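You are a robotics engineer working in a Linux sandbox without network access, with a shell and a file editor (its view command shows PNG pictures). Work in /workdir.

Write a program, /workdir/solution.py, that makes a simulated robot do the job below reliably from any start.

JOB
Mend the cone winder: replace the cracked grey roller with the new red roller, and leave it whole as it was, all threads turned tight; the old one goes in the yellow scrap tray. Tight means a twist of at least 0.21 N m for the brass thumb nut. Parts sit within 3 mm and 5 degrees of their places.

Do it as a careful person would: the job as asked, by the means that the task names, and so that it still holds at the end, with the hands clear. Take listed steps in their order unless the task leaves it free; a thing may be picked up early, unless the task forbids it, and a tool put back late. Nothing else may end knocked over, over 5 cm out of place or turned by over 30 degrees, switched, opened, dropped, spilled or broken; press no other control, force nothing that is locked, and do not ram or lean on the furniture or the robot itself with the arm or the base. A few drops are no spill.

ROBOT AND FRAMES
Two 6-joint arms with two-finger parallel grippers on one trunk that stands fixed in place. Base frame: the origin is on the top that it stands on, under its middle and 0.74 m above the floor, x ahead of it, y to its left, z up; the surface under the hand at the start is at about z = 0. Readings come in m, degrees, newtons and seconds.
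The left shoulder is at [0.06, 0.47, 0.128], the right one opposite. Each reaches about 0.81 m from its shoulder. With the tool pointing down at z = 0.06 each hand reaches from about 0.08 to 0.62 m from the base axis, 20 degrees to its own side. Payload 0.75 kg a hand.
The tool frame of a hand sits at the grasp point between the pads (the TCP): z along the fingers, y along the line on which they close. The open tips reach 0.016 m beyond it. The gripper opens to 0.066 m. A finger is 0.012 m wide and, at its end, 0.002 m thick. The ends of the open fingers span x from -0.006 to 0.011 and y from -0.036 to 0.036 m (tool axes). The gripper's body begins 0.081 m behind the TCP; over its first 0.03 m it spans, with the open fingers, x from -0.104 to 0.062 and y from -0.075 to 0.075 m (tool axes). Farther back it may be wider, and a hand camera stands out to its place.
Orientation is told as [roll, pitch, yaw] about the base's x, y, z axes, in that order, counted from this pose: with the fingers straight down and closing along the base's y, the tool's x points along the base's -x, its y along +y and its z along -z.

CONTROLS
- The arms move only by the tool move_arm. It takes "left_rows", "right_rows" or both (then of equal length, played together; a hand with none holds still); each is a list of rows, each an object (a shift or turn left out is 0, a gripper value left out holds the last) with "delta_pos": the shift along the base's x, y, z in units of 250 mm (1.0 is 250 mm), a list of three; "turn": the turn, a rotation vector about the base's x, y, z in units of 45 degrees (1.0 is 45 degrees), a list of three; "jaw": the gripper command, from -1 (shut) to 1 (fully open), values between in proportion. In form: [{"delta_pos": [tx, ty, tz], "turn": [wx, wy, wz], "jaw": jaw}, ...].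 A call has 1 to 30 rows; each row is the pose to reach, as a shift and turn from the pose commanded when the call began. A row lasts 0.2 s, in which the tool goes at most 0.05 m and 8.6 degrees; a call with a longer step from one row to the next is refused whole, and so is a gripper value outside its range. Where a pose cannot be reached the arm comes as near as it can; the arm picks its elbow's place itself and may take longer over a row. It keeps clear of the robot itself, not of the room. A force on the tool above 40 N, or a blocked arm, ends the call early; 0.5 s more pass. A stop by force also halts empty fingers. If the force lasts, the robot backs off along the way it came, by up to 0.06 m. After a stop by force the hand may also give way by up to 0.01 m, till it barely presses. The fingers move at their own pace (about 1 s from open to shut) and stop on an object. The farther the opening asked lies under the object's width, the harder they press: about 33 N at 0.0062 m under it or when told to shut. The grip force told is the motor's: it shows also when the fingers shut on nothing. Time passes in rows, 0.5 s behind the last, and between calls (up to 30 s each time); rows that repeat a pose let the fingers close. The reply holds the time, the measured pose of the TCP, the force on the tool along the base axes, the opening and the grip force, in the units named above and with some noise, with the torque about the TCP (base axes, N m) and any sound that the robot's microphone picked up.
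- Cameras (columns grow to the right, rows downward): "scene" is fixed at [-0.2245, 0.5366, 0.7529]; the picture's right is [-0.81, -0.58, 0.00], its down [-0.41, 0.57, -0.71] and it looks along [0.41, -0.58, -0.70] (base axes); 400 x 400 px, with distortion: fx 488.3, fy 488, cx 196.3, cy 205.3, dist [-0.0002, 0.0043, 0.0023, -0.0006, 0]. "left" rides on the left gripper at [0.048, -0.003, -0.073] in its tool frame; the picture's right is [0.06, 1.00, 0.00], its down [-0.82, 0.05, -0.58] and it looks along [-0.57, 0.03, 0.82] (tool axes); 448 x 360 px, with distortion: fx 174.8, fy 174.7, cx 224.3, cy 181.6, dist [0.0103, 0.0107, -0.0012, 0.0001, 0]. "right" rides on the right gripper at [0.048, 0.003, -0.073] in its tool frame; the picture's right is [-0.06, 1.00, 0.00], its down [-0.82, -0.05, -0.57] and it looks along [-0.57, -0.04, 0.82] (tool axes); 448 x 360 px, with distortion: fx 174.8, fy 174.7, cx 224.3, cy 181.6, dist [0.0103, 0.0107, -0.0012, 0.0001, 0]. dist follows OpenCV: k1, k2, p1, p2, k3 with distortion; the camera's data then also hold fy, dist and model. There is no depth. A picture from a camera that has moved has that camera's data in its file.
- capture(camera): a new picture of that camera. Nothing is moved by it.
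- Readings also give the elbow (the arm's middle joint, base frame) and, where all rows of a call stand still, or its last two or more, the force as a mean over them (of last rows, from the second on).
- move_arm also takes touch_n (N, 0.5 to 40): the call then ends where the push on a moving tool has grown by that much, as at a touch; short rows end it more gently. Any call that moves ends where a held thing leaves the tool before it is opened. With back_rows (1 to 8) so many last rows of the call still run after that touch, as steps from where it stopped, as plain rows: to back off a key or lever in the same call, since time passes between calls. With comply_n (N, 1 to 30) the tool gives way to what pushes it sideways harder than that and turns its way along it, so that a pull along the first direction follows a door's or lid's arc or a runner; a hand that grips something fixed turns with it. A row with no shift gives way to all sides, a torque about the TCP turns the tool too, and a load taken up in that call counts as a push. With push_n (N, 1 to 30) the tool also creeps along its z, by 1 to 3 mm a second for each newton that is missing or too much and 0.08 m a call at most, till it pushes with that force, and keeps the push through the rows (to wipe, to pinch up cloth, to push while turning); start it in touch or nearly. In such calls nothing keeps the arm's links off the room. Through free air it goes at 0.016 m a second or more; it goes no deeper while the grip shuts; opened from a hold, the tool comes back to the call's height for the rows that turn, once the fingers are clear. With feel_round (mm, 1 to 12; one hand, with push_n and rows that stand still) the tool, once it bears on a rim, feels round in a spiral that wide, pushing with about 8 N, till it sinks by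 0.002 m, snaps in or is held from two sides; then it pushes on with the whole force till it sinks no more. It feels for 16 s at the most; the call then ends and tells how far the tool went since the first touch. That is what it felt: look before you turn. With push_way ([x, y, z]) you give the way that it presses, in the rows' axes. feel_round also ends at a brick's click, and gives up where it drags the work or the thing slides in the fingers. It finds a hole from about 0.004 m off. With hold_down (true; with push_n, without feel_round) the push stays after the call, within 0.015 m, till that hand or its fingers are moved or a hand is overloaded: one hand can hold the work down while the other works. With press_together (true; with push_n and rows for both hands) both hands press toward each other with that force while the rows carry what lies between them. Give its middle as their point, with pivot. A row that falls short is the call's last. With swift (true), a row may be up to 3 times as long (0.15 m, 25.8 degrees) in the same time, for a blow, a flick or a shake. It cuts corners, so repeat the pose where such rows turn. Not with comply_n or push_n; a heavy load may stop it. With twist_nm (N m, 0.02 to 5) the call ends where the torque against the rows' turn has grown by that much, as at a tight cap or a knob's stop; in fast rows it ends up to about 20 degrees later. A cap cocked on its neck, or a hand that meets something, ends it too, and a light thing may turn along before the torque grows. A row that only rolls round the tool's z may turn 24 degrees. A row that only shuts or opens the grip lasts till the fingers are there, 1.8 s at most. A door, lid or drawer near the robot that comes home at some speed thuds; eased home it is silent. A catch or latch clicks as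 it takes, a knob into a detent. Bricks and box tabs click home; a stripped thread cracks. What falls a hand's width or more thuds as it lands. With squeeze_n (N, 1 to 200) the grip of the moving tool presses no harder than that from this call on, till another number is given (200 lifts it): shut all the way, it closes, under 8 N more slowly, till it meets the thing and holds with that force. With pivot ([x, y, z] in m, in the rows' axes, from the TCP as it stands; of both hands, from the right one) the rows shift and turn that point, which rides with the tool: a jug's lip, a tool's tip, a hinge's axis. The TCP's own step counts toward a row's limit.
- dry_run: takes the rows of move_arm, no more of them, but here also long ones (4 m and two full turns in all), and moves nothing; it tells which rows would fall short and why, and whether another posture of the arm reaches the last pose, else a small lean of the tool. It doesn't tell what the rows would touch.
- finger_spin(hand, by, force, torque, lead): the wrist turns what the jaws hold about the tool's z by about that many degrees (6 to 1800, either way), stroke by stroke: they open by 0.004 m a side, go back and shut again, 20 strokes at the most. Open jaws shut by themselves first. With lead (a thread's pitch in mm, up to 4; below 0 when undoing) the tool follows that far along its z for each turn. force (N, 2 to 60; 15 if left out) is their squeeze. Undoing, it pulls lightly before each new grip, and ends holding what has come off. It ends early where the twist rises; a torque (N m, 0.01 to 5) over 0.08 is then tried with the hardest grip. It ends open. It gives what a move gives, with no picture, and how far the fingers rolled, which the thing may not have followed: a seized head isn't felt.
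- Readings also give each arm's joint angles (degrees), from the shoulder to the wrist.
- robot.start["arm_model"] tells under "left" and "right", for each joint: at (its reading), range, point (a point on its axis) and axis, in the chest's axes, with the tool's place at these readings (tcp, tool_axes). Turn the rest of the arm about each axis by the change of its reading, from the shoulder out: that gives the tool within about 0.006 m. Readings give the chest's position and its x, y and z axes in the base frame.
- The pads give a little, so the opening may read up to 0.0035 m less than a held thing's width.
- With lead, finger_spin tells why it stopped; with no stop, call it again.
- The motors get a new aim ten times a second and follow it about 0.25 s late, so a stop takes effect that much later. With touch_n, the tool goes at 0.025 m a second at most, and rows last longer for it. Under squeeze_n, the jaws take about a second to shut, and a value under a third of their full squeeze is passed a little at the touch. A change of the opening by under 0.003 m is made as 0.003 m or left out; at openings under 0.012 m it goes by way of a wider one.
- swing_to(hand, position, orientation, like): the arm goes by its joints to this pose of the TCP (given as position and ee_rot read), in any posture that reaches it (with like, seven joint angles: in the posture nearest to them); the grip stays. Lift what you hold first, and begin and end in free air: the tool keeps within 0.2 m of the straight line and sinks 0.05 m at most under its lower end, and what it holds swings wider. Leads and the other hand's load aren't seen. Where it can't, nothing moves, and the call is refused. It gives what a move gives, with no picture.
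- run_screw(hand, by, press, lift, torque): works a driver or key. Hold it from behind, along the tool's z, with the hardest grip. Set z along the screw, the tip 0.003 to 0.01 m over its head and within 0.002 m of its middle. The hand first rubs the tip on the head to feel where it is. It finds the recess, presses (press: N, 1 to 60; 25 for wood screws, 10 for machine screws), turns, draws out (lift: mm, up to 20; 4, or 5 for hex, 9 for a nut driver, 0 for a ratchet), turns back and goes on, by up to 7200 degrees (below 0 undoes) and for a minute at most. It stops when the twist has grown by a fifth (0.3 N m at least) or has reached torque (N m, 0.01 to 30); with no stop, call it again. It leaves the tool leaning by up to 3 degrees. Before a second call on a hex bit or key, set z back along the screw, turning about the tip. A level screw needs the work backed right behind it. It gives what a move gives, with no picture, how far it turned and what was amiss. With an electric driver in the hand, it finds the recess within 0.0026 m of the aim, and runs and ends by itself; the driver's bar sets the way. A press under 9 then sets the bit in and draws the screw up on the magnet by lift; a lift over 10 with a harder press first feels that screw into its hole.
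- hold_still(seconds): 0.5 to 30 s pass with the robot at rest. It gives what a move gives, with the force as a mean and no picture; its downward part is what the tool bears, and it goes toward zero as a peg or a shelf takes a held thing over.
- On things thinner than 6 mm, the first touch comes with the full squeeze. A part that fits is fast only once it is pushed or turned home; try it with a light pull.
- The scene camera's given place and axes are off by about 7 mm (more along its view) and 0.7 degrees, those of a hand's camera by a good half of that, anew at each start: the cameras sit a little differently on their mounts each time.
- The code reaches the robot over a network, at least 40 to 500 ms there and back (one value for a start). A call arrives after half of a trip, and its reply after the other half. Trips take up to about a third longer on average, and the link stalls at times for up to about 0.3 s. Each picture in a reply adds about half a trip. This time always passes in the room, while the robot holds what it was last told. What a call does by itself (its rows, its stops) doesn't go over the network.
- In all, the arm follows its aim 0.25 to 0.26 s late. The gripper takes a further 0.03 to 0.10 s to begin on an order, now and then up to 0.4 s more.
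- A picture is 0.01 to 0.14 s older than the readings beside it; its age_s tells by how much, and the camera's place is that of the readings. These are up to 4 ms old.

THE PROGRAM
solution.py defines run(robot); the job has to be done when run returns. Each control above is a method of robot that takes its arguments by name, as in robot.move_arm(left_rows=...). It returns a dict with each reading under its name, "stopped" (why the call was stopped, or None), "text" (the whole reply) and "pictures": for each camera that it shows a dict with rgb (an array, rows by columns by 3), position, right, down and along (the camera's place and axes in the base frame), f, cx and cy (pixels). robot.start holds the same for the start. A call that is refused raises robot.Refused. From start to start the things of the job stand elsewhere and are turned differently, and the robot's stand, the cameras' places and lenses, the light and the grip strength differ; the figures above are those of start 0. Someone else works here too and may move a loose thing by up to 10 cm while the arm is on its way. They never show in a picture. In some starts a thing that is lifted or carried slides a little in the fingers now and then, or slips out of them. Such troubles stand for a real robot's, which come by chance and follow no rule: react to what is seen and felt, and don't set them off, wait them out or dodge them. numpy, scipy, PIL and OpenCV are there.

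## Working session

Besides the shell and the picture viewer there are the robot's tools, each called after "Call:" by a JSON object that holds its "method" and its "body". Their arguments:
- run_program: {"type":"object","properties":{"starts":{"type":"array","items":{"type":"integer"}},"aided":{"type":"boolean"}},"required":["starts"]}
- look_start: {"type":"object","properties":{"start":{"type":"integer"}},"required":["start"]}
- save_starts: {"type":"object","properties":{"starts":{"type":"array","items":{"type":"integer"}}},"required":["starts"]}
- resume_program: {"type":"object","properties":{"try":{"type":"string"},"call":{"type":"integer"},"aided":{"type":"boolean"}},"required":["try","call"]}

Start 0 reads:
clock: 0.0
left_position: [0.2998, 0.1889, 0.2909]
left_ee_rot: [0.4, 0.4, 0.0]
left_contact_force: [0.5, -1.1, -0.8]
left_ft_torque: [-0.05, -0.04, 0.05]
left_gripper_width: 0.0661
left_grasp_force: 0.1
left_joint angles: [49.5, 3.8, 0.0, 73.3, 0.0, 103.5, 49.4]
left_elbow: [0.1109, 0.4099, 0.4229]
right_position: [0.3304, -0.1273, 0.2534]
right_ee_rot: [-0.6, 0.4, 0.1]
right_contact_force: [0.7, 0.3, 0.2]
right_ft_torque: [-0.01, -0.01, 0.0]
right_gripper_width: 0.0661
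right_grasp_force: 0.0
right_joint angles: [51.7, 17.0, 0.0, 62.3, 0.0, 101.5, 51.6]
right_elbow: [0.1501, -0.356, 0.398]
chest position: [0.0001, 0.0, 0.1283]
chest axes: [[1.0, 0.0, 0.0], [0.0, 1.0, 0.0], [0.0, 0.0, 1.0]]
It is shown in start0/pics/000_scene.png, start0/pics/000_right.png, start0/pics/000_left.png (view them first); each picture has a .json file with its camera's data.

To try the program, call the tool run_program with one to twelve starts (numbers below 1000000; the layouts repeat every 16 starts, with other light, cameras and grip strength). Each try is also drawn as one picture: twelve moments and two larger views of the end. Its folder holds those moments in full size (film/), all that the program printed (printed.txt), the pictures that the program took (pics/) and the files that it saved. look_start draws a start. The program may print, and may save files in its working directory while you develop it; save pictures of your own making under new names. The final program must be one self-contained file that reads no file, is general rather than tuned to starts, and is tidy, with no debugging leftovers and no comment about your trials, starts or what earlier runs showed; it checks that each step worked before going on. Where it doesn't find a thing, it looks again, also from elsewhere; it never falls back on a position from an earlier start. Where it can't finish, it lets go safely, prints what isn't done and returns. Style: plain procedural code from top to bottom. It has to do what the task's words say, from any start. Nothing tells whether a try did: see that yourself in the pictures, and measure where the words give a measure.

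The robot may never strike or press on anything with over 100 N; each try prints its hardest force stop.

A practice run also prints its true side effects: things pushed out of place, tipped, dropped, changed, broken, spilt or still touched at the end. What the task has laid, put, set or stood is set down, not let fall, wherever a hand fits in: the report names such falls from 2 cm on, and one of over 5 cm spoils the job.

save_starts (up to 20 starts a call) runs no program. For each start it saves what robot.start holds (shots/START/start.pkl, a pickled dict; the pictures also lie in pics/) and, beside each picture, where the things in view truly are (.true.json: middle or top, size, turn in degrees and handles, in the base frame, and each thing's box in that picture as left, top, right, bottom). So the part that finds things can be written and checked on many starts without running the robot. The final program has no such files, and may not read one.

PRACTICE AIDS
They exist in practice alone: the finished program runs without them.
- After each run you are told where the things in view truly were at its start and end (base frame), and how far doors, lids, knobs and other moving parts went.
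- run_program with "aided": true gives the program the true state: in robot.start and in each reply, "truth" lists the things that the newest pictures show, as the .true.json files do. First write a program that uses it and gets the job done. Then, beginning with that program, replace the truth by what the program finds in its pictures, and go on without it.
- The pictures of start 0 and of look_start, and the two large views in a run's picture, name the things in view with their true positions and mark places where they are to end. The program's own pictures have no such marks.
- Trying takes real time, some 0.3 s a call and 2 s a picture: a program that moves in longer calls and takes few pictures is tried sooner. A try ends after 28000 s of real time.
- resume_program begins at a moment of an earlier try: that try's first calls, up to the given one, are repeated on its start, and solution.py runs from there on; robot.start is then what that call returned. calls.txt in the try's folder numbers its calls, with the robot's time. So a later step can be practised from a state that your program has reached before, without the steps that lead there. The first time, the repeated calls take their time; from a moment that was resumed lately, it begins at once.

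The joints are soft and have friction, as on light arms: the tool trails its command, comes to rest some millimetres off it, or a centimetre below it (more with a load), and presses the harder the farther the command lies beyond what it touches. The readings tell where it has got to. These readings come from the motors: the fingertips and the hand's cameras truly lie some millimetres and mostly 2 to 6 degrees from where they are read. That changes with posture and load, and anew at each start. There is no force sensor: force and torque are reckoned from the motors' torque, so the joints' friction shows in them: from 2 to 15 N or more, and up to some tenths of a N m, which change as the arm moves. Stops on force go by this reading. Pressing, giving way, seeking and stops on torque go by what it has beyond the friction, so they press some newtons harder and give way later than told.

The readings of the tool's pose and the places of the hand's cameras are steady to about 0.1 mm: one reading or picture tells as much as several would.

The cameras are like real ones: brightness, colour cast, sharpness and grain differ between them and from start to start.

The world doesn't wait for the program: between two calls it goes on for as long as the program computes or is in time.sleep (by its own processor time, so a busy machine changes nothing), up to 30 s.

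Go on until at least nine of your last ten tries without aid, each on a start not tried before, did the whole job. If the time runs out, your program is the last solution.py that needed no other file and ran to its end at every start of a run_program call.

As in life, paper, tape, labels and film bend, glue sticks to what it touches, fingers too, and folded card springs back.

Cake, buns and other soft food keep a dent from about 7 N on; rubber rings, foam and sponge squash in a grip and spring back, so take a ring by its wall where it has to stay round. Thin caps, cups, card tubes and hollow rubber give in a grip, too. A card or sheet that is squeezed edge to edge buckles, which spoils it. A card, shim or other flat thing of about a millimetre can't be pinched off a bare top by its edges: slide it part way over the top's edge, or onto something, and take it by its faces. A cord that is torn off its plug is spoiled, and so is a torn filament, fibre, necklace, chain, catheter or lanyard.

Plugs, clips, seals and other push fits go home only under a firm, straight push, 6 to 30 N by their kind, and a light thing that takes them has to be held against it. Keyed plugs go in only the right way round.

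```bash
cd /workdir; ls -laR . | head -50; cat start0/pics/*.json; nproc; python3 --version
```

```text
.:
total 16
drwxr-xr-x  4 agent agent 4096 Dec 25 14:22 .
drwxr-xr-x 22 root  root  4096 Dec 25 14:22 ..
drwxr-xr-x  2 agent agent 4096 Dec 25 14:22 pics
drwxr-xr-x  3 agent agent 4096 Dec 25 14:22 start0

./pics:
total 8
drwxr-xr-x 2 agent agent 4096 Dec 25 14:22 .
drwxr-xr-x 4 agent agent 4096 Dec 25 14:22 ..

./start0:
total 12
drwxr-xr-x 3 agent agent 4096 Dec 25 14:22 .
drwxr-xr-x 4 agent agent 4096 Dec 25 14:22 ..
drwxr-xr-x 2 agent agent 4096 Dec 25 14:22 pics

./start0/pics:
total 768
drwxr-xr-x 2 agent agent   4096 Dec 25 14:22 .
drwxr-xr-x 3 agent agent   4096 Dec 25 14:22 ..
-rw-r--r-- 1 agent agent    275 Jan  1  1970 000_left.json
-rw-r--r-- 1 agent agent 223716 Jan  1  1970 000_left.png
-rw-r--r-- 1 agent agent    279 Jan  1  1970 000_right.json
-rw-r--r-- 1 agent agent 247614 Jan  1  1970 000_right.png
-rw-r--r-- 1 agent agent    276 Jan  1  1970 000_scene.json
-rw-r--r-- 1 agent agent 287949 Jan  1  1970 000_scene.png
{"position": [0.2524, 0.1857, 0.3649], "right": [-0.0602, 0.9982, 0.008], "down": [0.8203, 0.0449, 0.5703], "along": [0.5689, 0.0409, -0.8214], "f": 174.8, "cx": 224.3, "cy": 181.6, "fy": 174.7, "dist": [0.0103, 0.0107, -0.0012, 0.0001, 0], "model": "radial", "age_s": 0.023}{"position": [0.2839, -0.1235, 0.3268], "right": [0.0578, 0.9982, -0.0112], "down": [0.8212, -0.0411, 0.5692], "along": [0.5677, -0.0421, -0.8222], "f": 174.8, "cx": 224.3, "cy": 181.6, "fy": 174.7, "dist": [0.0103, 0.0107, -0.0012, 0.0001, 0], "model": "radial", "age_s": 0.024}{"position": [-0.2245, 0.5366, 0.7529], "right": [-0.8125, -0.583, 0.0], "down": [-0.4105, 0.5721, -0.7101], "along": [0.414, -0.577, -0.7041], "f": 488.3, "cx": 196.3, "cy": 205.3, "fy": 488.0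, "dist": [-0.0002, 0.0043, 0.0023, -0.0006, 0], "model": "radial", "age_s": 0.073}2
Python 3.13.15
```

View /workdir/start0/pics/000_scene.png

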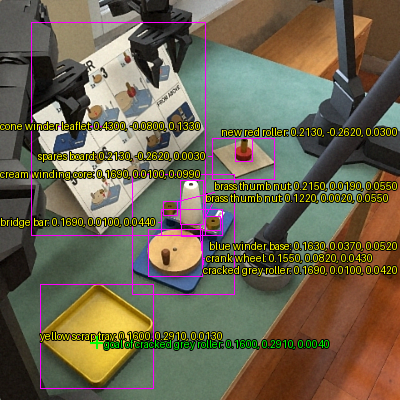

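View /workdir/start0/pics/000_right.png

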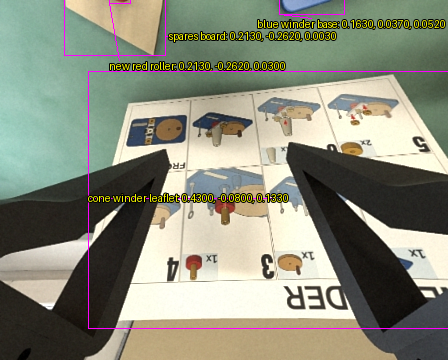

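View /workdir/start0/pics/000_left.png

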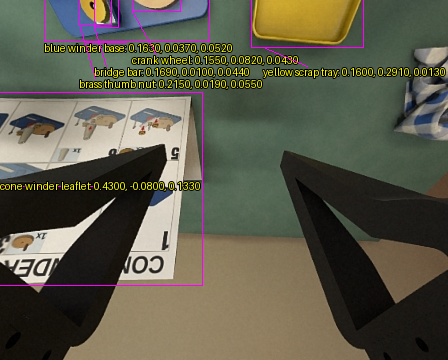

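Call:
{"method": "save_starts", "body": {"starts": [0,1,2,3,4,5,6,7,8,9,10,11,12,13,14,15]}}

```text
shots/0: start.pkl, pics/000_scene.true.json, pics/000_right.true.json, pics/000_left.true.json
shots/1: start.pkl, pics/000_scene.true.json, pics/000_right.true.json, pics/000_left.true.json
shots/2: start.pkl, pics/000_scene.true.json, pics/000_right.true.json, pics/000_left.true.json
shots/3: start.pkl, pics/000_scene.true.json, pics/000_right.true.json, pics/000_left.true.json
shots/4: start.pkl, pics/000_scene.true.json, pics/000_right.true.json, pics/000_left.true.json
shots/5: start.pkl, pics/000_scene.true.json, pics/000_right.true.json, pics/000_left.true.json
shots/6: start.pkl, pics/000_scene.true.json, pics/000_right.true.json, pics/000_left.true.json
shots/7: start.pkl, pics/000_scene.true.json, pics/000_right.true.json, pics/000_left.true.json
shots/8: start.pkl, pics/000_scene.true.json, pics/000_right.true.json, pics/000_left.true.json
shots/9: start.pkl, pics/000_scene.true.json, pics/000_right.true.json, pics/000_left.true.json
shots/10: start.pkl, pics/000_scene.true.json, pics/000_right.true.json, pics/000_left.true.json
shots/11: start.pkl, pics/000_scene.true.json, pics/000_right.true.json, pics/000_left.true.json
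shots/12: start.pkl, pics/000_scene.true.json, pics/000_right.true.json, pics/000_left.true.json
shots/13: start.pkl, pics/000_scene.true.json, pics/000_right.true.json, pics/000_left.true.json
shots/14: start.pkl, pics/000_scene.true.json, pics/000_right.true.json, pics/000_left.true.json
shots/15: start.pkl, pics/000_scene.true.json, pics/000_right.true.json, pics/000_left.true.json
```

Call:
{"method": "look_start", "body": {"start": 1}}

```text
clock: 0.0
left_position: [0.2882, 0.0338, 0.2523]
left_ee_rot: [0.7, 0.4, -0.1]
left_contact_force: [-1.0, 0.7, 0.1]
left_ft_torque: [0.05, -0.03, -0.01]
left_gripper_width: 0.066
left_grasp_force: 0.1
left_joint angles: [62.3, 33.3, 0.0, 36.1, 0.1, 111.5, 62.2]
left_elbow: [0.159, 0.28, 0.3461]
right_position: [0.3215, -0.2678, 0.2557]
right_ee_rot: [-0.3, 0.4, 0.0]
right_contact_force: [0.2, 0.1, 0.5]
right_ft_torque: [-0.06, 0.02, 0.0]
right_gripper_width: 0.066
right_grasp_force: 0.0
right_joint angles: [37.7, -5.0, 0.0, 90.5, 0.0, 95.0, 37.6]
right_elbow: [0.0861, -0.45, 0.432]
chest position: [0.0001, -0.0001, 0.1279]
chest axes: [[1.0, 0.0, 0.0], [0.0, 1.0, 0.0], [0.0, 0.0, 1.0]]
pictures: runs/002_start1/pics/000_scene.png, runs/002_start1/pics/000_right.png, runs/002_start1/pics/000_left.png
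```

```bash
cd /workdir; ls shots/0 shots/0/pics; python3 -c "
import json
print(json.dumps(json.load(open('shots/0/pics/000_scene.true.json')),indent=0).replace('\n',' '))
import pickle
s=pickle.load(open('shots/0/start.pkl','rb'))
for k,v in s.items():
    if k=='pictures':
        for c,p in v.items(): print(c,{a:(b if a!='rgb' else b.shape) for a,b in p.items()})
    else: print(k,repr(v))
"
```

```text
shots/0:
pics
start.pkl

shots/0/pics:
000_left.json
000_left.png
000_left.true.json
000_right.json
000_right.png
000_right.true.json
000_scene.json
000_scene.png
000_scene.true.json
{ "time_s": 0.0, "things": [ { "name": "blue winder base", "centre": [ 0.163, 0.037, 0.052 ], "size": [ 0.22, 0.13, 0.103 ], "yaw": -79.0, "tilt": 0, "foot_top_z": [ 0.0, 0.103 ], "box": [ 132, 174, 234, 294 ] }, { "name": "crank wheel", "centre": [ 0.155, 0.082, 0.043 ], "size": [ 0.104, 0.104, 0.05 ], "yaw": -79.0, "tilt": 0, "foot_top_z": [ 0.018, 0.068 ], "box": [ 148, 229, 202, 276 ] }, { "name": "new red roller", "centre": [ 0.213, -0.262, 0.03 ], "size": [ 0.04, 0.04, 0.048 ], "yaw": -116.0, "tilt": 0, "foot_top_z": [ 0.006, 0.054 ], "box": [ 235, 138, 252, 161 ] }, { "name": "bridge bar", "centre": [ 0.169, 0.01, 0.044 ], "size": [ 0.026, 0.122, 0.008 ], "yaw": -79.0, "tilt": 0, "foot_top_z": [ 0.04, 0.048 ], "box": [ 161, 209, 222, 235 ] }, { "name": "cream winding core", "centre": [ 0.169, 0.01, 0.099 ], "size": [ 0.046, 0.046, 0.085 ], "yaw": -79.0, "tilt": 0, "foot_top_z": [ 0.056, 0.141 ], "box": [ 180, 180, 203, 224 ] }, { "name": "brass thumb nut", "centre": [ 0.122, 0.002, 0.055 ], "size": [ 0.028, 0.028, 0.015 ], "yaw": -79.0, "tilt": 0, "foot_top_z": [ 0.048, 0.063 ], "box": [ 205, 216, 220, 230 ] }, { "name": "brass thumb nut", "centre": [ 0.215, 0.019, 0.055 ], "size":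 [ 0.028, 0.028, 0.015 ], "yaw": -79.0, "tilt": 0, "foot_top_z": [ 0.048, 0.063 ], "box": [ 163, 201, 177, 215 ] }, { "name": "cracked grey roller", "centre": [ 0.169, 0.01, 0.042 ], "size": [ 0.04, 0.04, 0.048 ], "yaw": -79.0, "tilt": 0, "foot_top_z": [ 0.018, 0.066 ], "box": [ 181, 224, 200, 236 ] }, { "name": "scrap", "top": [ 0.16, 0.291, 0.004 ], "size": [ 0.134, 0.134 ], "yaw": -92.0 }, { "name": "cone winder leaflet", "centre": [ 0.43, -0.08, 0.133 ], "size": [ 0.42, 0.193, 0.265 ], "yaw": -85.0, "tilt": 0, "foot_top_z": [ 0.0, 0.265 ], "box": [ 31, 22, 205, 235 ] }, { "name": "spares board", "centre": [ 0.213, -0.262, 0.003 ], "size": [ 0.11, 0.11, 0.006 ], "yaw": -116.0, "tilt": 0, "foot_top_z": [ 0.0, 0.006 ], "box": [ 212, 138, 274, 179 ] }, { "name": "yellow scrap tray", "centre": [ 0.16, 0.291, 0.013 ], "size": [ 0.14, 0.14, 0.025 ], "yaw": -92.0, "tilt": 0, "foot_top_z": [ 0.0, 0.025 ], "box": [ 40, 284, 153, 388 ] } ] }
stopped None
text 'clock: 0.0\nleft_position: [0.2998, 0.1889, 0.2909]\nleft_ee_rot: [0.4, 0.4, 0.0]\nleft_contact_force: [0.5, -1.1, -0.8]\nleft_ft_torque: [-0.05, -0.04, 0.05]\nleft_gripper_width: 0.0661\nleft_grasp_force: 0.1\nleft_joint angles: [49.5, 3.8, 0.0, 73.3, 0.0, 103.5, 49.4]\nleft_elbow: [0.1109, 0.4099, 0.4229]\nright_position: [0.3304, -0.1273, 0.2534]\nright_ee_rot: [-0.6, 0.4, 0.1]\nright_contact_force: [0.7, 0.3, 0.2]\nright_ft_torque: [-0.01, -0.01, 0.0]\nright_gripper_width: 0.0661\nright_grasp_force: 0.0\nright_joint angles: [51.7, 17.0, 0.0, 62.3, 0.0, 101.5, 51.6]\nright_elbow: [0.1501, -0.356, 0.398]\nchest position: [0.0001, 0.0, 0.1283]\nchest axes: [[1.0, 0.0, 0.0], [0.0, 1.0, 0.0], [0.0, 0.0, 1.0]]'
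clock 0.0
left_position [0.2998, 0.1889, 0.2909]
left_ee_rot [0.4, 0.4, 0.0]
left_contact_force [0.5, -1.1, -0.8]
left_ft_torque [-0.05, -0.04, 0.05]
left_gripper_width 0.0661
left_grasp_force 0.1
left_joint angles [49.5, 3.8, 0.0, 73.3, 0.0, 103.5, 49.4]
left_elbow [0.1109, 0.4099, 0.4229]
right_position [0.3304, -0.1273, 0.2534]
right_ee_rot [-0.6, 0.4, 0.1]
right_contact_force [0.7, 0.3, 0.2]
right_ft_torque [-0.01, -0.01, 0.0]
right_gripper_width 0.0661
right_grasp_force 0.0
right_joint angles [51.7, 17.0, 0.0, 62.3, 0.0, 101.5, 51.6]
right_elbow [0.1501, -0.356, 0.398]
chest position [0.0001, 0.0, 0.1283]
chest axes [[1.0, 0.0, 0.0], [0.0, 1.0, 0.0], [0.0, 0.0, 1.0]]
scene {'position': array([-0.2245,  0.5366,  0.7529]), 'right': array([-0.8125, -0.583 ,  0.    ]), 'down': array([-0.4105,  0.5721, -0.7101]), 'along': array([ 0.414 , -0.577 , -0.7041]), 'f': 488.3, 'cx': 196.3, 'cy': 205.3, 'fy': 488.0, 'dist': array([-0.0002,  0.0043,  0.0023, -0.0006,  0.    ]), 'model': 'radial', 'age_s': 0.073, 'rgb': (400, 400, 3)}
right {'position': array([ 0.2839, -0.1235,  0.3268]), 'right': array([ 0.0578,  0.9982, -0.0112]), 'down': array([ 0.8212, -0.0411,  0.5692]), 'along': array([ 0.5677, -0.0421, -0.8222]), 'f': 174.8, 'cx': 224.3, 'cy': 181.6, 'fy': 174.7, 'dist': array([ 0.0103,  0.0107, -0.0012,  0.0001,  0.    ]), 'model': 'radial', 'age_s': 0.024, 'rgb': (360, 448, 3)}
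left {'position': array([0.2524, 0.1857, 0.3649]), 'right': array([-0.0602,  0.9982,  0.008 ]), 'down': array([0.8203, 0.0449, 0.5703]), 'along': array([ 0.5689,  0.0409, -0.8214]), 'f': 174.8, 'cx': 224.3, 'cy': 181.6, 'fy': 174.7, 'dist': array([ 0.0103,  0.0107, -0.0012,  0.0001,  0.    ]), 'model': 'radial', 'age_s': 0.023, 'rgb': (360, 448, 3)}
arm_model {'left': {'at': [49.5, 3.76, 0.0, 73.3, 0.02, 103.54, 49.45], 'range': [[-175.0, 175.0], [-104.0, 70.0], [0.0, 0.0], [2.0, 178.0], [-175.0, 175.0], [-105.0, 126.0], [-175.0, 175.0]], 'point': [[0.06, 0.47, -0.048], [0.06, 0.47, 0.0], [0.06, 0.47, 0.0], [0.1114, 0.4099, 0.2955], [0.238, 0.2617, 0.3403], [0.3013, 0.1876, 0.3627], [0.3005, 0.1884, 0.2579]], 'axis': [[0.0, 0.0, -1.0], [0.7604, 0.6495, 0.0], [0.0, 0.0, 0.0], [0.7604, 0.6495, 0.0], [-0.633, 0.7411, -0.2239], [0.7604, 0.6494, -0.0004], [0.007, -0.0077, 0.9999]], 'slides': [False, False, False, False, False, False, False], 'tcp': [0.2999, 0.1891, 0.1629], 'tool_axes': [[-1.0, 0.0002, 0.0062], [0.0002, 1.0, 0.0077], [-0.0062, 0.0077, -1.0]]}, 'right': {'at': [51.72, 16.99, 0.0, 62.35, 0.0, 101.46, 51.6], 'range': [[-175.0, 175.0], [-104.0, 70.0], [0.0, 0.0], [2.0, 178.0], [-175.0, 175.0], [-105.0, 126.0], [-175.0, 175.0]], 'point': [[0.06, -0.47, -0.048], [0.06, -0.47, 0.0], [0.06, -0.47, 0.0], [0.1496, -0.3565, 0.2695], [0.2713, -0.2022, 0.3066], [0.3322, -0.1251, 0.3251], [0.3313, -0.1262, 0.2203]], 'axis': [[0.0, 0.0, 1.0], [-0.785, 0.6195, 0.0], [0.0, 0.0, 0.0], [-0.785, 0.6195, 0.0], [0.6088, 0.7714, 0.185], [-0.785, 0.6195, 0.0], [-0.0086, -0.0109, -0.9999]], 'slides': [False, False, False, False, False, False, False], 'tcp': [0.3306, -0.1272, 0.1253], 'tool_axes': [[-1.0, -0.0012, 0.0078], [-0.0013, 0.9999, -0.0109], [-0.0078, -0.0109, -0.9999]]}}
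```

```bash
cd /workdir; python3 -c "
from PIL import Image
import pickle, numpy as np
W=Image.new('RGB',(1600,1600))
for i in range(16):
    s=pickle.load(open(f'shots/{i}/start.pkl','rb'))
    W.paste(Image.fromarray(s['pictures']['scene']['rgb']),((i%4)*400,(i//4)*400))
W.save('pics/all_scene.png')
"
```

```text
(no output)
```

View /workdir/pics/all_scene.png

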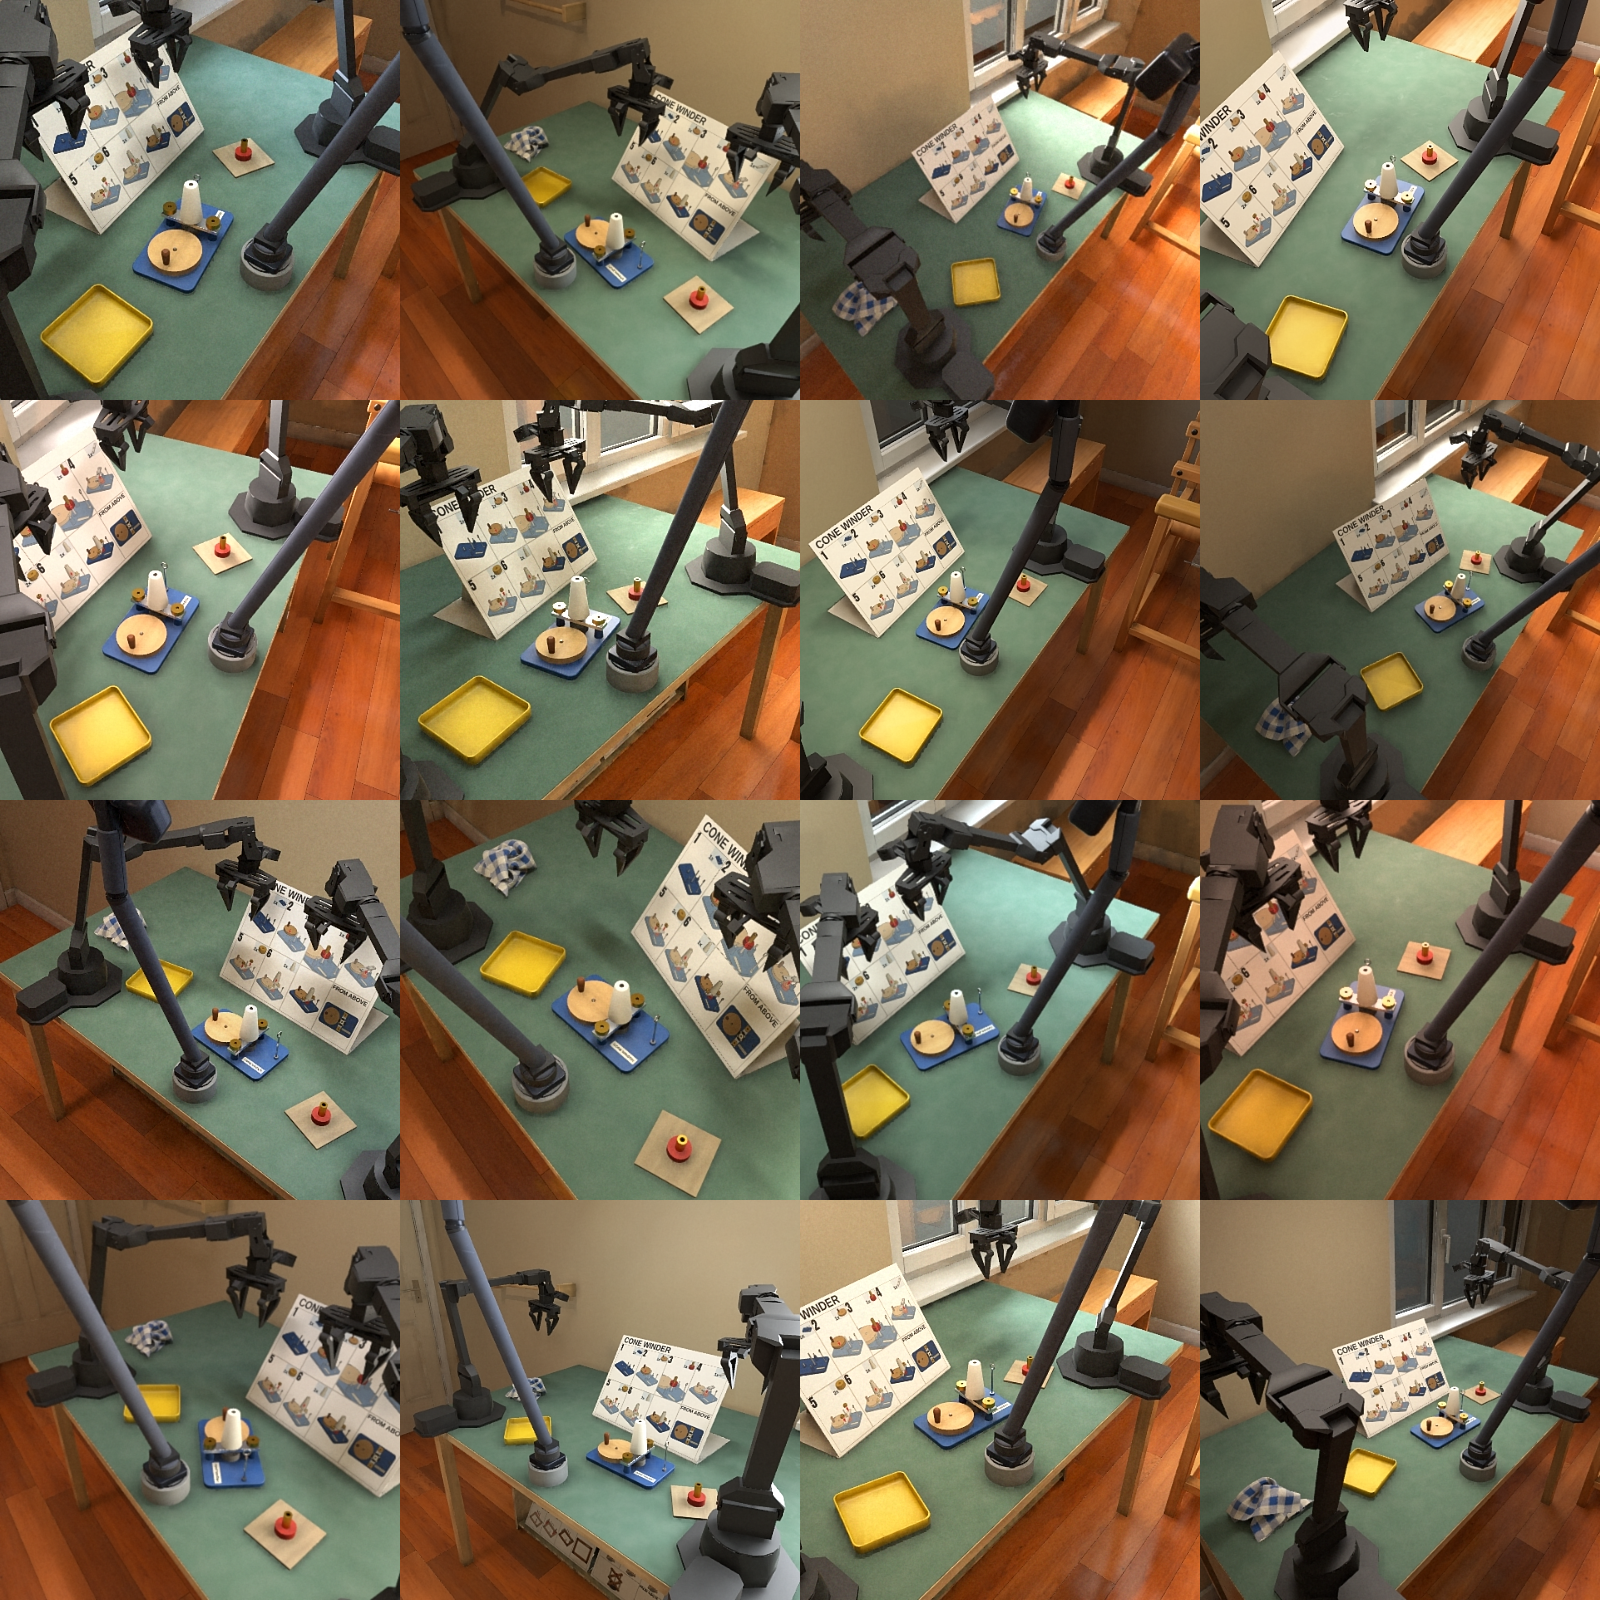

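```bash
cd /workdir; python3 -c "
import json,pickle
for i in range(16):
    T={}
    for c in ['scene','left','right']:
        for t in json.load(open(f'shots/{i}/pics/000_{c}.true.json'))['things']:
            T[(t['name'],tuple(t.get('centre',t.get('top'))))]=t
    s=pickle.load(open(f'shots/{i}/start.pkl','rb'))
    print('---',i,s['left_position'],s['right_position'],s['chest position'], s['arm_model']['left']['point'][1], s['pictures']['scene']['position'], s['pictures']['scene']['f'], s['pictures']['left']['f'])
    for k,t in sorted(T.items()):
        print('  ',k[0].ljust(22),k[1],t['size'],t['yaw'],t.get('foot_top_z'))
"
```

```text
--- 0 [0.2998, 0.1889, 0.2909] [0.3304, -0.1273, 0.2534] [0.0001, 0.0, 0.1283] [0.06, 0.47, 0.0] [-0.2245  0.5366  0.7529] 488.3 174.8
   blue winder base       (0.163, 0.037, 0.052) [0.22, 0.13, 0.103] -79.0 [0.0, 0.103]
   brass thumb nut        (0.122, 0.002, 0.055) [0.028, 0.028, 0.015] -79.0 [0.048, 0.063]
   brass thumb nut        (0.215, 0.019, 0.055) [0.028, 0.028, 0.015] -79.0 [0.048, 0.063]
   bridge bar             (0.169, 0.01, 0.044) [0.026, 0.122, 0.008] -79.0 [0.04, 0.048]
   cone winder leaflet    (0.43, -0.08, 0.133) [0.42, 0.193, 0.265] -85.0 [0.0, 0.265]
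   cracked grey roller    (0.169, 0.01, 0.042) [0.04, 0.04, 0.048] -79.0 [0.018, 0.066]
   crank wheel            (0.155, 0.082, 0.043) [0.104, 0.104, 0.05] -79.0 [0.018, 0.068]
   cream winding core     (0.169, 0.01, 0.099) [0.046, 0.046, 0.085] -79.0 [0.056, 0.141]
   new red roller         (0.213, -0.262, 0.03) [0.04, 0.04, 0.048] -116.0 [0.006, 0.054]
   scrap                  (0.16, 0.291, 0.004) [0.134, 0.134] -92.0 None
   spares board           (0.213, -0.262, 0.003) [0.11, 0.11, 0.006] -116.0 [0.0, 0.006]
   yellow scrap tray      (0.16, 0.291, 0.013) [0.14, 0.14, 0.025] -92.0 [0.0, 0.025]
--- 1 [0.2882, 0.0338, 0.2523] [0.3215, -0.2678, 0.2557] [0.0001, -0.0001, 0.1279] [0.06, 0.47, 0.0] [-0.3301 -0.4738  0.687 ] 364.5 174.8
   blue winder base       (0.139, -0.036, 0.052) [0.22, 0.13, 0.103] -95.0 [0.0, 0.103]
   brass thumb nut        (0.089, -0.06, 0.055) [0.028, 0.028, 0.015] -95.0 [0.048, 0.063]
   brass thumb nut        (0.183, -0.068, 0.055) [0.028, 0.028, 0.015] -95.0 [0.048, 0.063]
   bridge bar             (0.136, -0.064, 0.044) [0.026, 0.122, 0.008] -95.0 [0.04, 0.048]
   cone winder leaflet    (0.43, -0.048, 0.133) [0.42, 0.193, 0.265] -100.0 [0.0, 0.265]
   cracked grey roller    (0.136, -0.064, 0.042) [0.04, 0.04, 0.048] -95.0 [0.018, 0.066]
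   crank wheel            (0.143, 0.009, 0.043) [0.104, 0.104, 0.05] -95.0 [0.018, 0.068]
   cream winding core     (0.136, -0.064, 0.099) [0.046, 0.046, 0.085] -95.0 [0.056, 0.141]
   new red roller         (0.174, -0.286, 0.03) [0.04, 0.04, 0.048] -99.0 [0.006, 0.054]
   scrap                  (0.175, 0.286, 0.004) [0.134, 0.134] -82.0 None
   spares board           (0.174, -0.286, 0.003) [0.11, 0.11, 0.006] -99.0 [0.0, 0.006]
   yellow scrap tray      (0.175, 0.286, 0.013) [0.14, 0.14, 0.025] -82.0 [0.0, 0.025]
--- 2 [0.3965, 0.47, 0.2503] [0.4129, -0.3984, 0.2551] [-0.0, -0.0001, 0.128] [0.06, 0.47, 0.0] [-0.2425  0.5462  0.9237] 310.7 174.8Traceback (most recent call last):
  File "<string>", line 11, in <module>
    print('  ',k[0].ljust(22),k[1],t['size'],t['yaw'],t.get('foot_top_z'))
                                   ~^^^^^^^^
KeyError: 'size'
```

```bash
cd /workdir; python3 -c "
import json,pickle
for i in range(2,16):
    T={}
    for c in ['scene','left','right']:
        for t in json.load(open(f'shots/{i}/pics/000_{c}.true.json'))['things']:
            T[(t['name'],tuple(t.get('centre',t.get('top',()))))]=t
    s=pickle.load(open(f'shots/{i}/start.pkl','rb'))
    print('---',i,s['left_position'],s['right_position'],s['chest position'], s['pictures']['scene']['position'], s['pictures']['scene']['f'], s['pictures']['left']['f'])
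    for k,t in sorted(T.items()):
        if k[0] in ('scrap','bridge bar','cream winding core','spares board','brass thumb nut','crank wheel'): continue
        if 'size' not in t: print('   ',t); continue
        print('  ',k[0].ljust(22),k[1],t.get('size'),t.get('yaw'),t.get('foot_top_z'))
"
```

```text
--- 2 [0.3965, 0.47, 0.2503] [0.4129, -0.3984, 0.2551] [-0.0, -0.0001, 0.128] [-0.2425  0.5462  0.9237] 310.7 174.8
    {'name': 'blue towel', 'centre': [0.29, 0.516, 0.026], 'corners': [[0.232, 0.589, 0.002], [0.234, 0.43, 0.009], [0.359, 0.483, 0.004], [0.362, 0.601, 0.015]], 'top_z': 0.075, 'own_corners': [[0.234, 0.43, 0.009], [0.267, 0.485, 0.001], [0.325, 0.6, 0.001], [0.23, 0.48, 0.014]], 'lies_open': 0.16}
   blue winder base       (0.175, -0.07, 0.052) [0.22, 0.13, 0.103] -71.0 [0.0, 0.103]
   cone winder leaflet    (0.434, -0.06, 0.133) [0.42, 0.193, 0.265] -84.0 [0.0, 0.265]
   cracked grey roller    (0.184, -0.096, 0.042) [0.04, 0.04, 0.048] -71.0 [0.018, 0.066]
   new red roller         (0.112, -0.291, 0.03) [0.04, 0.04, 0.048] -78.0 [0.006, 0.054]
   yellow scrap tray      (0.104, 0.259, 0.013) [0.14, 0.14, 0.025] -129.0 [0.0, 0.025]
--- 3 [0.3005, 0.4705, 0.3081] [0.3079, -0.2842, 0.3101] [-0.0, 0.0001, 0.128] [-0.2597  0.5267  0.8811] 472.0 174.8
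    {'name': 'blue towel', 'centre': [0.29, 0.516, 0.026], 'corners': [[0.232, 0.589, 0.002], [0.234, 0.43, 0.009], [0.359, 0.483, 0.004], [0.362, 0.601, 0.015]], 'top_z': 0.075, 'own_corners': [[0.234, 0.43, 0.009], [0.267, 0.485, 0.001], [0.325, 0.6, 0.001], [0.23, 0.48, 0.014]], 'lies_open': 0.16}
   blue winder base       (0.145, -0.065, 0.052) [0.22, 0.13, 0.103] -83.0 [0.0, 0.103]
   cone winder leaflet    (0.427, 0.015, 0.133) [0.42, 0.193, 0.265] -81.0 [0.0, 0.265]
   cracked grey roller    (0.148, -0.092, 0.042) [0.04, 0.04, 0.048] -83.0 [0.018, 0.066]
   new red roller         (0.142, -0.283, 0.03) [0.04, 0.04, 0.048] -106.0 [0.006, 0.054]
   yellow scrap tray      (0.11, 0.284, 0.013) [0.14, 0.14, 0.025] -77.0 [0.0, 0.025]
--- 4 [0.3325, 0.1221, 0.2539] [0.3028, -0.1833, 0.2879] [-0.0, 0.0, 0.1281] [-0.1368  0.5342  0.8072] 462.8 174.8
   blue winder base       (0.18, 0.004, 0.052) [0.22, 0.13, 0.103] -93.0 [0.0, 0.103]
   cone winder leaflet    (0.438, -0.068, 0.133) [0.42, 0.193, 0.265] -99.0 [0.0, 0.265]
   cracked grey roller    (0.178, -0.024, 0.042) [0.04, 0.04, 0.048] -93.0 [0.018, 0.066]
   new red roller         (0.122, -0.272, 0.03) [0.04, 0.04, 0.048] -127.0 [0.006, 0.054]
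   yellow scrap tray      (0.156, 0.265, 0.013) [0.14, 0.14, 0.025] -122.0 [0.0, 0.025]
--- 5 [0.3231, 0.146, 0.2544] [0.3265, -0.1377, 0.2535] [-0.0, 0.0001, 0.1279] [-0.4189  0.5407  0.6094] 468.7 174.8
   blue winder base       (0.158, 0.001, 0.052) [0.22, 0.13, 0.103] -75.0 [0.0, 0.103]
   cone winder leaflet    (0.416, -0.078, 0.133) [0.42, 0.193, 0.265] -78.0 [0.0, 0.265]
   cracked grey roller    (0.165, -0.025, 0.042) [0.04, 0.04, 0.048] -75.0 [0.018, 0.066]
   new red roller         (0.165, -0.223, 0.03) [0.04, 0.04, 0.048] -112.0 [0.006, 0.054]
   yellow scrap tray      (0.123, 0.271, 0.013) [0.14, 0.14, 0.025] -84.0 [0.0, 0.025]
--- 6 [0.3004, 0.4704, 0.3206] [0.3411, -0.3649, 0.324] [-0.0, 0.0001, 0.128] [-0.3855  0.5176  0.9052] 420.9 174.8
    {'name': 'blue towel', 'centre': [0.24, 0.516, 0.026], 'corners': [[0.182, 0.589, 0.002], [0.184, 0.43, 0.009], [0.309, 0.483, 0.004], [0.312, 0.602, 0.015]], 'top_z': 0.075, 'own_corners': [[0.184, 0.43, 0.009], [0.217, 0.485, 0.001], [0.275, 0.6, 0.001], [0.18, 0.48, 0.014]], 'lies_open': 0.16}
   blue winder base       (0.145, -0.085, 0.052) [0.22, 0.13, 0.103] -82.0 [0.0, 0.103]
   cone winder leaflet    (0.373, -0.115, 0.133) [0.42, 0.193, 0.265] -87.0 [0.0, 0.265]
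   cracked grey roller    (0.149, -0.112, 0.042) [0.04, 0.04, 0.048] -82.0 [0.018, 0.066]
   new red roller         (0.038, -0.288, 0.03) [0.04, 0.04, 0.048] -92.0 [0.006, 0.054]
--- 7 [0.3966, 0.4695, 0.2871] [0.2939, -0.4179, 0.2916] [-0.0, -0.0001, 0.1282] [-0.1316  0.5825  0.9239] 338.3 174.8
    {'name': 'blue towel', 'centre': [0.29, 0.466, 0.026], 'corners': [[0.232, 0.539, 0.002], [0.234, 0.38, 0.009], [0.359, 0.433, 0.004], [0.362, 0.552, 0.015]], 'top_z': 0.075, 'own_corners': [[0.234, 0.38, 0.009], [0.267, 0.435, 0.001], [0.325, 0.55, 0.001], [0.23, 0.43, 0.014]], 'lies_open': 0.16}
   blue winder base       (0.169, -0.115, 0.052) [0.22, 0.13, 0.103] -109.0 [0.0, 0.103]
   cone winder leaflet    (0.435, -0.155, 0.133) [0.42, 0.193, 0.265] -97.0 [0.0, 0.265]
   cracked grey roller    (0.16, -0.141, 0.042) [0.04, 0.04, 0.048] -109.0 [0.018, 0.066]
   new red roller         (0.204, -0.368, 0.03) [0.04, 0.04, 0.048] -69.0 [0.006, 0.054]
   yellow scrap tray      (0.158, 0.228, 0.013) [0.14, 0.14, 0.025] -114.0 [0.0, 0.025]
--- 8 [0.3257, 0.1407, 0.2543] [0.3368, -0.1093, 0.2528] [0.0, -0.0001, 0.1281] [-0.5701 -0.5431  0.9762] 545.2 174.8
   blue winder base       (0.166, 0.008, 0.052) [0.22, 0.13, 0.103] -92.0 [0.0, 0.103]
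   cone winder leaflet    (0.418, -0.001, 0.133) [0.42, 0.193, 0.265] -92.0 [0.0, 0.265]
   cracked grey roller    (0.165, -0.02, 0.042) [0.04, 0.04, 0.048] -92.0 [0.018, 0.066]
   new red roller         (0.114, -0.26, 0.03) [0.04, 0.04, 0.048] -107.0 [0.006, 0.054]
   yellow scrap tray      (0.195, 0.311, 0.013) [0.14, 0.14, 0.025] -78.0 [0.0, 0.025]
--- 9 [0.3015, 0.1859, 0.2545] [0.3262, -0.1372, 0.2536] [0.0001, 0.0001, 0.128] [-0.1921 -0.3957  0.8148] 497.1 174.8
    {'name': 'blue towel', 'centre': [0.29, 0.566, 0.026], 'corners': [[0.232, 0.639, 0.002], [0.234, 0.48, 0.009], [0.359, 0.533, 0.004], [0.362, 0.652, 0.015]], 'top_z': 0.075, 'own_corners': [[0.234, 0.48, 0.009], [0.267, 0.535, 0.001], [0.325, 0.65, 0.001], [0.23, 0.53, 0.014]], 'lies_open': 0.16}
   blue winder base       (0.188, 0.035, 0.052) [0.22, 0.13, 0.103] -85.0 [0.0, 0.103]
   cone winder leaflet    (0.43, -0.029, 0.133) [0.42, 0.193, 0.265] -104.0 [0.0, 0.265]
   cracked grey roller    (0.19, 0.008, 0.042) [0.04, 0.04, 0.048] -85.0 [0.018, 0.066]
   new red roller         (0.108, -0.241, 0.03) [0.04, 0.04, 0.048] -69.0 [0.006, 0.054]
   yellow scrap tray      (0.141, 0.266, 0.013) [0.14, 0.14, 0.025] -65.0 [0.0, 0.025]
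--- 10 [0.3239, 0.1443, 0.2544] [0.2825, -0.0646, 0.293] [0.0, 0.0002, 0.128] [-0.3976  0.6986  1.0355] 545.2 174.8
   blue winder base       (0.178, 0.034, 0.052) [0.22, 0.13, 0.103] -116.0 [0.0, 0.103]
   cone winder leaflet    (0.434, -0.035, 0.133) [0.42, 0.193, 0.265] -93.0 [0.0, 0.265]
   cracked grey roller    (0.166, 0.009, 0.042) [0.04, 0.04, 0.048] -116.0 [0.018, 0.066]
   new red roller         (0.105, -0.246, 0.03) [0.04, 0.04, 0.048] -79.0 [0.006, 0.054]
   yellow scrap tray      (0.214, 0.289, 0.013) [0.14, 0.14, 0.025] -100.0 [0.0, 0.025]
--- 11 [0.2771, 0.0872, 0.2809] [0.3112, -0.1699, 0.2805] [0.0001, -0.0, 0.1281] [-0.2201  0.4766  0.7809] 458.7 174.8
   blue winder base       (0.169, -0.015, 0.052) [0.22, 0.13, 0.103] -73.0 [0.0, 0.103]
   cone winder leaflet    (0.434, -0.015, 0.133) [0.42, 0.193, 0.265] -88.0 [0.0, 0.265]
   cracked grey roller    (0.177, -0.041, 0.042) [0.04, 0.04, 0.048] -73.0 [0.018, 0.066]
   new red roller         (0.159, -0.259, 0.03) [0.04, 0.04, 0.048] -74.0 [0.006, 0.054]
   yellow scrap tray      (0.201, 0.265, 0.013) [0.14, 0.14, 0.025] -85.0 [0.0, 0.025]
--- 12 [0.3278, 0.1357, 0.254] [0.3232, -0.1445, 0.2534] [0.0001, -0.0, 0.1281] [-0.2919 -0.517   0.6535] 409.6 174.8
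   blue winder base       (0.173, 0.006, 0.052) [0.22, 0.13, 0.103] -122.0 [0.0, 0.103]
   cone winder leaflet    (0.439, -0.065, 0.133) [0.42, 0.193, 0.265] -91.0 [0.0, 0.265]
   cracked grey roller    (0.159, -0.017, 0.042) [0.04, 0.04, 0.048] -122.0 [0.018, 0.066]
   new red roller         (0.123, -0.224, 0.03) [0.04, 0.04, 0.048] -84.0 [0.006, 0.054]
   yellow scrap tray      (0.12, 0.257, 0.013) [0.14, 0.14, 0.025] -123.0 [0.0, 0.025]
--- 13 [0.3956, 0.4695, 0.2508] [0.3164, -0.3455, 0.2565] [0.0, -0.0, 0.1281] [-0.4727 -0.5935  0.5311] 350.3 174.8
    {'name': 'blue towel', 'centre': [0.29, 0.466, 0.026], 'corners': [[0.232, 0.539, 0.002], [0.234, 0.38, 0.009], [0.359, 0.433, 0.004], [0.362, 0.552, 0.015]], 'top_z': 0.075, 'own_corners': [[0.234, 0.38, 0.009], [0.267, 0.435, 0.001], [0.325, 0.55, 0.001], [0.23, 0.43, 0.014]], 'lies_open': 0.16}
   blue winder base       (0.184, -0.122, 0.052) [0.22, 0.13, 0.103] -89.0 [0.0, 0.103]
   cone winder leaflet    (0.417, -0.056, 0.133) [0.42, 0.193, 0.265] -94.0 [0.0, 0.265]
   cracked grey roller    (0.184, -0.149, 0.042) [0.04, 0.04, 0.048] -89.0 [0.018, 0.066]
   new red roller         (0.161, -0.335, 0.03) [0.04, 0.04, 0.048] -55.0 [0.006, 0.054]
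--- 14 [0.3967, 0.4708, 0.2523] [0.3108, -0.3336, 0.2561] [-0.0002, -0.0, 0.1281] [-0.442   0.6143  0.6969] 494.0 174.8
    {'name': 'blue towel', 'centre': [0.29, 0.516, 0.026], 'corners': [[0.232, 0.589, 0.002], [0.234, 0.43, 0.009], [0.359, 0.483, 0.004], [0.362, 0.601, 0.015]], 'top_z': 0.075, 'own_corners': [[0.234, 0.43, 0.009], [0.267, 0.485, 0.001], [0.325, 0.6, 0.001], [0.23, 0.48, 0.014]], 'lies_open': 0.16}
   blue winder base       (0.181, -0.075, 0.052) [0.22, 0.13, 0.103] -99.0 [0.0, 0.103]
   cone winder leaflet    (0.422, 0.007, 0.133) [0.42, 0.193, 0.265] -80.0 [0.0, 0.265]
   cracked grey roller    (0.177, -0.102, 0.042) [0.04, 0.04, 0.048] -99.0 [0.018, 0.066]
   new red roller         (0.18, -0.326, 0.03) [0.04, 0.04, 0.048] -70.0 [0.006, 0.054]
   yellow scrap tray      (0.106, 0.243, 0.013) [0.14, 0.14, 0.025] -111.0 [0.0, 0.025]
--- 15 [0.2997, 0.4702, 0.3091] [0.3414, -0.4802, 0.3126] [-0.0, -0.0001, 0.128] [-0.3505  0.6859  0.6756] 347.1 174.8
    {'name': 'blue towel', 'centre': [0.29, 0.466, 0.026], 'corners': [[0.232, 0.539, 0.002], [0.234, 0.38, 0.009], [0.359, 0.433, 0.004], [0.362, 0.552, 0.015]], 'top_z': 0.075, 'own_corners': [[0.234, 0.38, 0.009], [0.267, 0.435, 0.001], [0.325, 0.55, 0.001], [0.23, 0.43, 0.014]], 'lies_open': 0.16}
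   blue winder base       (0.185, -0.103, 0.052) [0.22, 0.13, 0.103] -96.0 [0.0, 0.103]
   cone winder leaflet    (0.417, -0.103, 0.133) [0.42, 0.193, 0.265] -92.0 [0.0, 0.265]
   cracked grey roller    (0.182, -0.131, 0.042) [0.04, 0.04, 0.048] -96.0 [0.018, 0.066]
   new red roller         (0.219, -0.371, 0.03) [0.04, 0.04, 0.048] -101.0 [0.006, 0.054]
   yellow scrap tray      (0.218, 0.229, 0.013) [0.14, 0.14, 0.025] -74.0 [0.0, 0.025]
```

```bash
cd /workdir; cat > solution.py <<'EOF'
import numpy as np, pickle
from scipy.spatial.transform import Rotation as Rot
R0=np.diag([-1.,1,-1])
def pose(r,h):
    return np.array(r[h+'_position']), Rot.from_euler('xyz',r[h+'_ee_rot'],degrees=True)
def go(robot,r,h,p,rot,jaw=None,**kw):
    p0,q0=pose(r,h)
    d=np.array(p)-p0; w=(rot*q0.inv()).as_rotvec(degrees=True)
    n=int(max(np.linalg.norm(d)/0.04,np.linalg.norm(w)/8,1))+1
    rows=[dict(delta_pos=list(d*k/n/0.25),turn=list(w*k/n/45)) for k in range(1,n+1)]
    if jaw is not None:
        for x in rows: x['jaw']=jaw
    r=robot.move_arm(**{h+'_rows':rows},**kw)
    print(r['text']); print(list(r.keys()), list(r['pictures'].keys()))
    return r
def run(robot):
    r=robot.start
    print(r.get('truth'))
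    E=lambda *a: Rot.from_euler('xyz',a,degrees=True)
    r=go(robot,r,'left',[0.2,0.35,0.3],E(0,0,0))
    r=go(robot,r,'right',[0.25,-0.17,0.25],E(0,-20,0))
    c=robot.capture(camera='right'); print(c['text'], c.keys())
    r=go(robot,r,'right',[0.25,-0.05,0.25],E(0,-20,0))
    c=robot.capture(camera='right')
    r=go(robot,r,'right',[0.25,0.05,0.25],E(0,-20,0))
    c=robot.capture(camera='right')
    r=go(robot,r,'right',[0.2,-0.05,0.22],E(0,0,60))
    r=go(robot,r,'right',[0.17,-0.08,0.18],E(0,0,90))
    c=robot.capture(camera='right')
    r=go(robot,r,'right',[0.17,-0.10,0.10],E(0,0,90))
    c=robot.capture(camera='right')
    r=go(robot,r,'right',[0.17,-0.10,0.05],E(0,0,90))
    c=robot.capture(camera='right')
    print(c.get('truth'))
EOF
```

```text
(no output)
```

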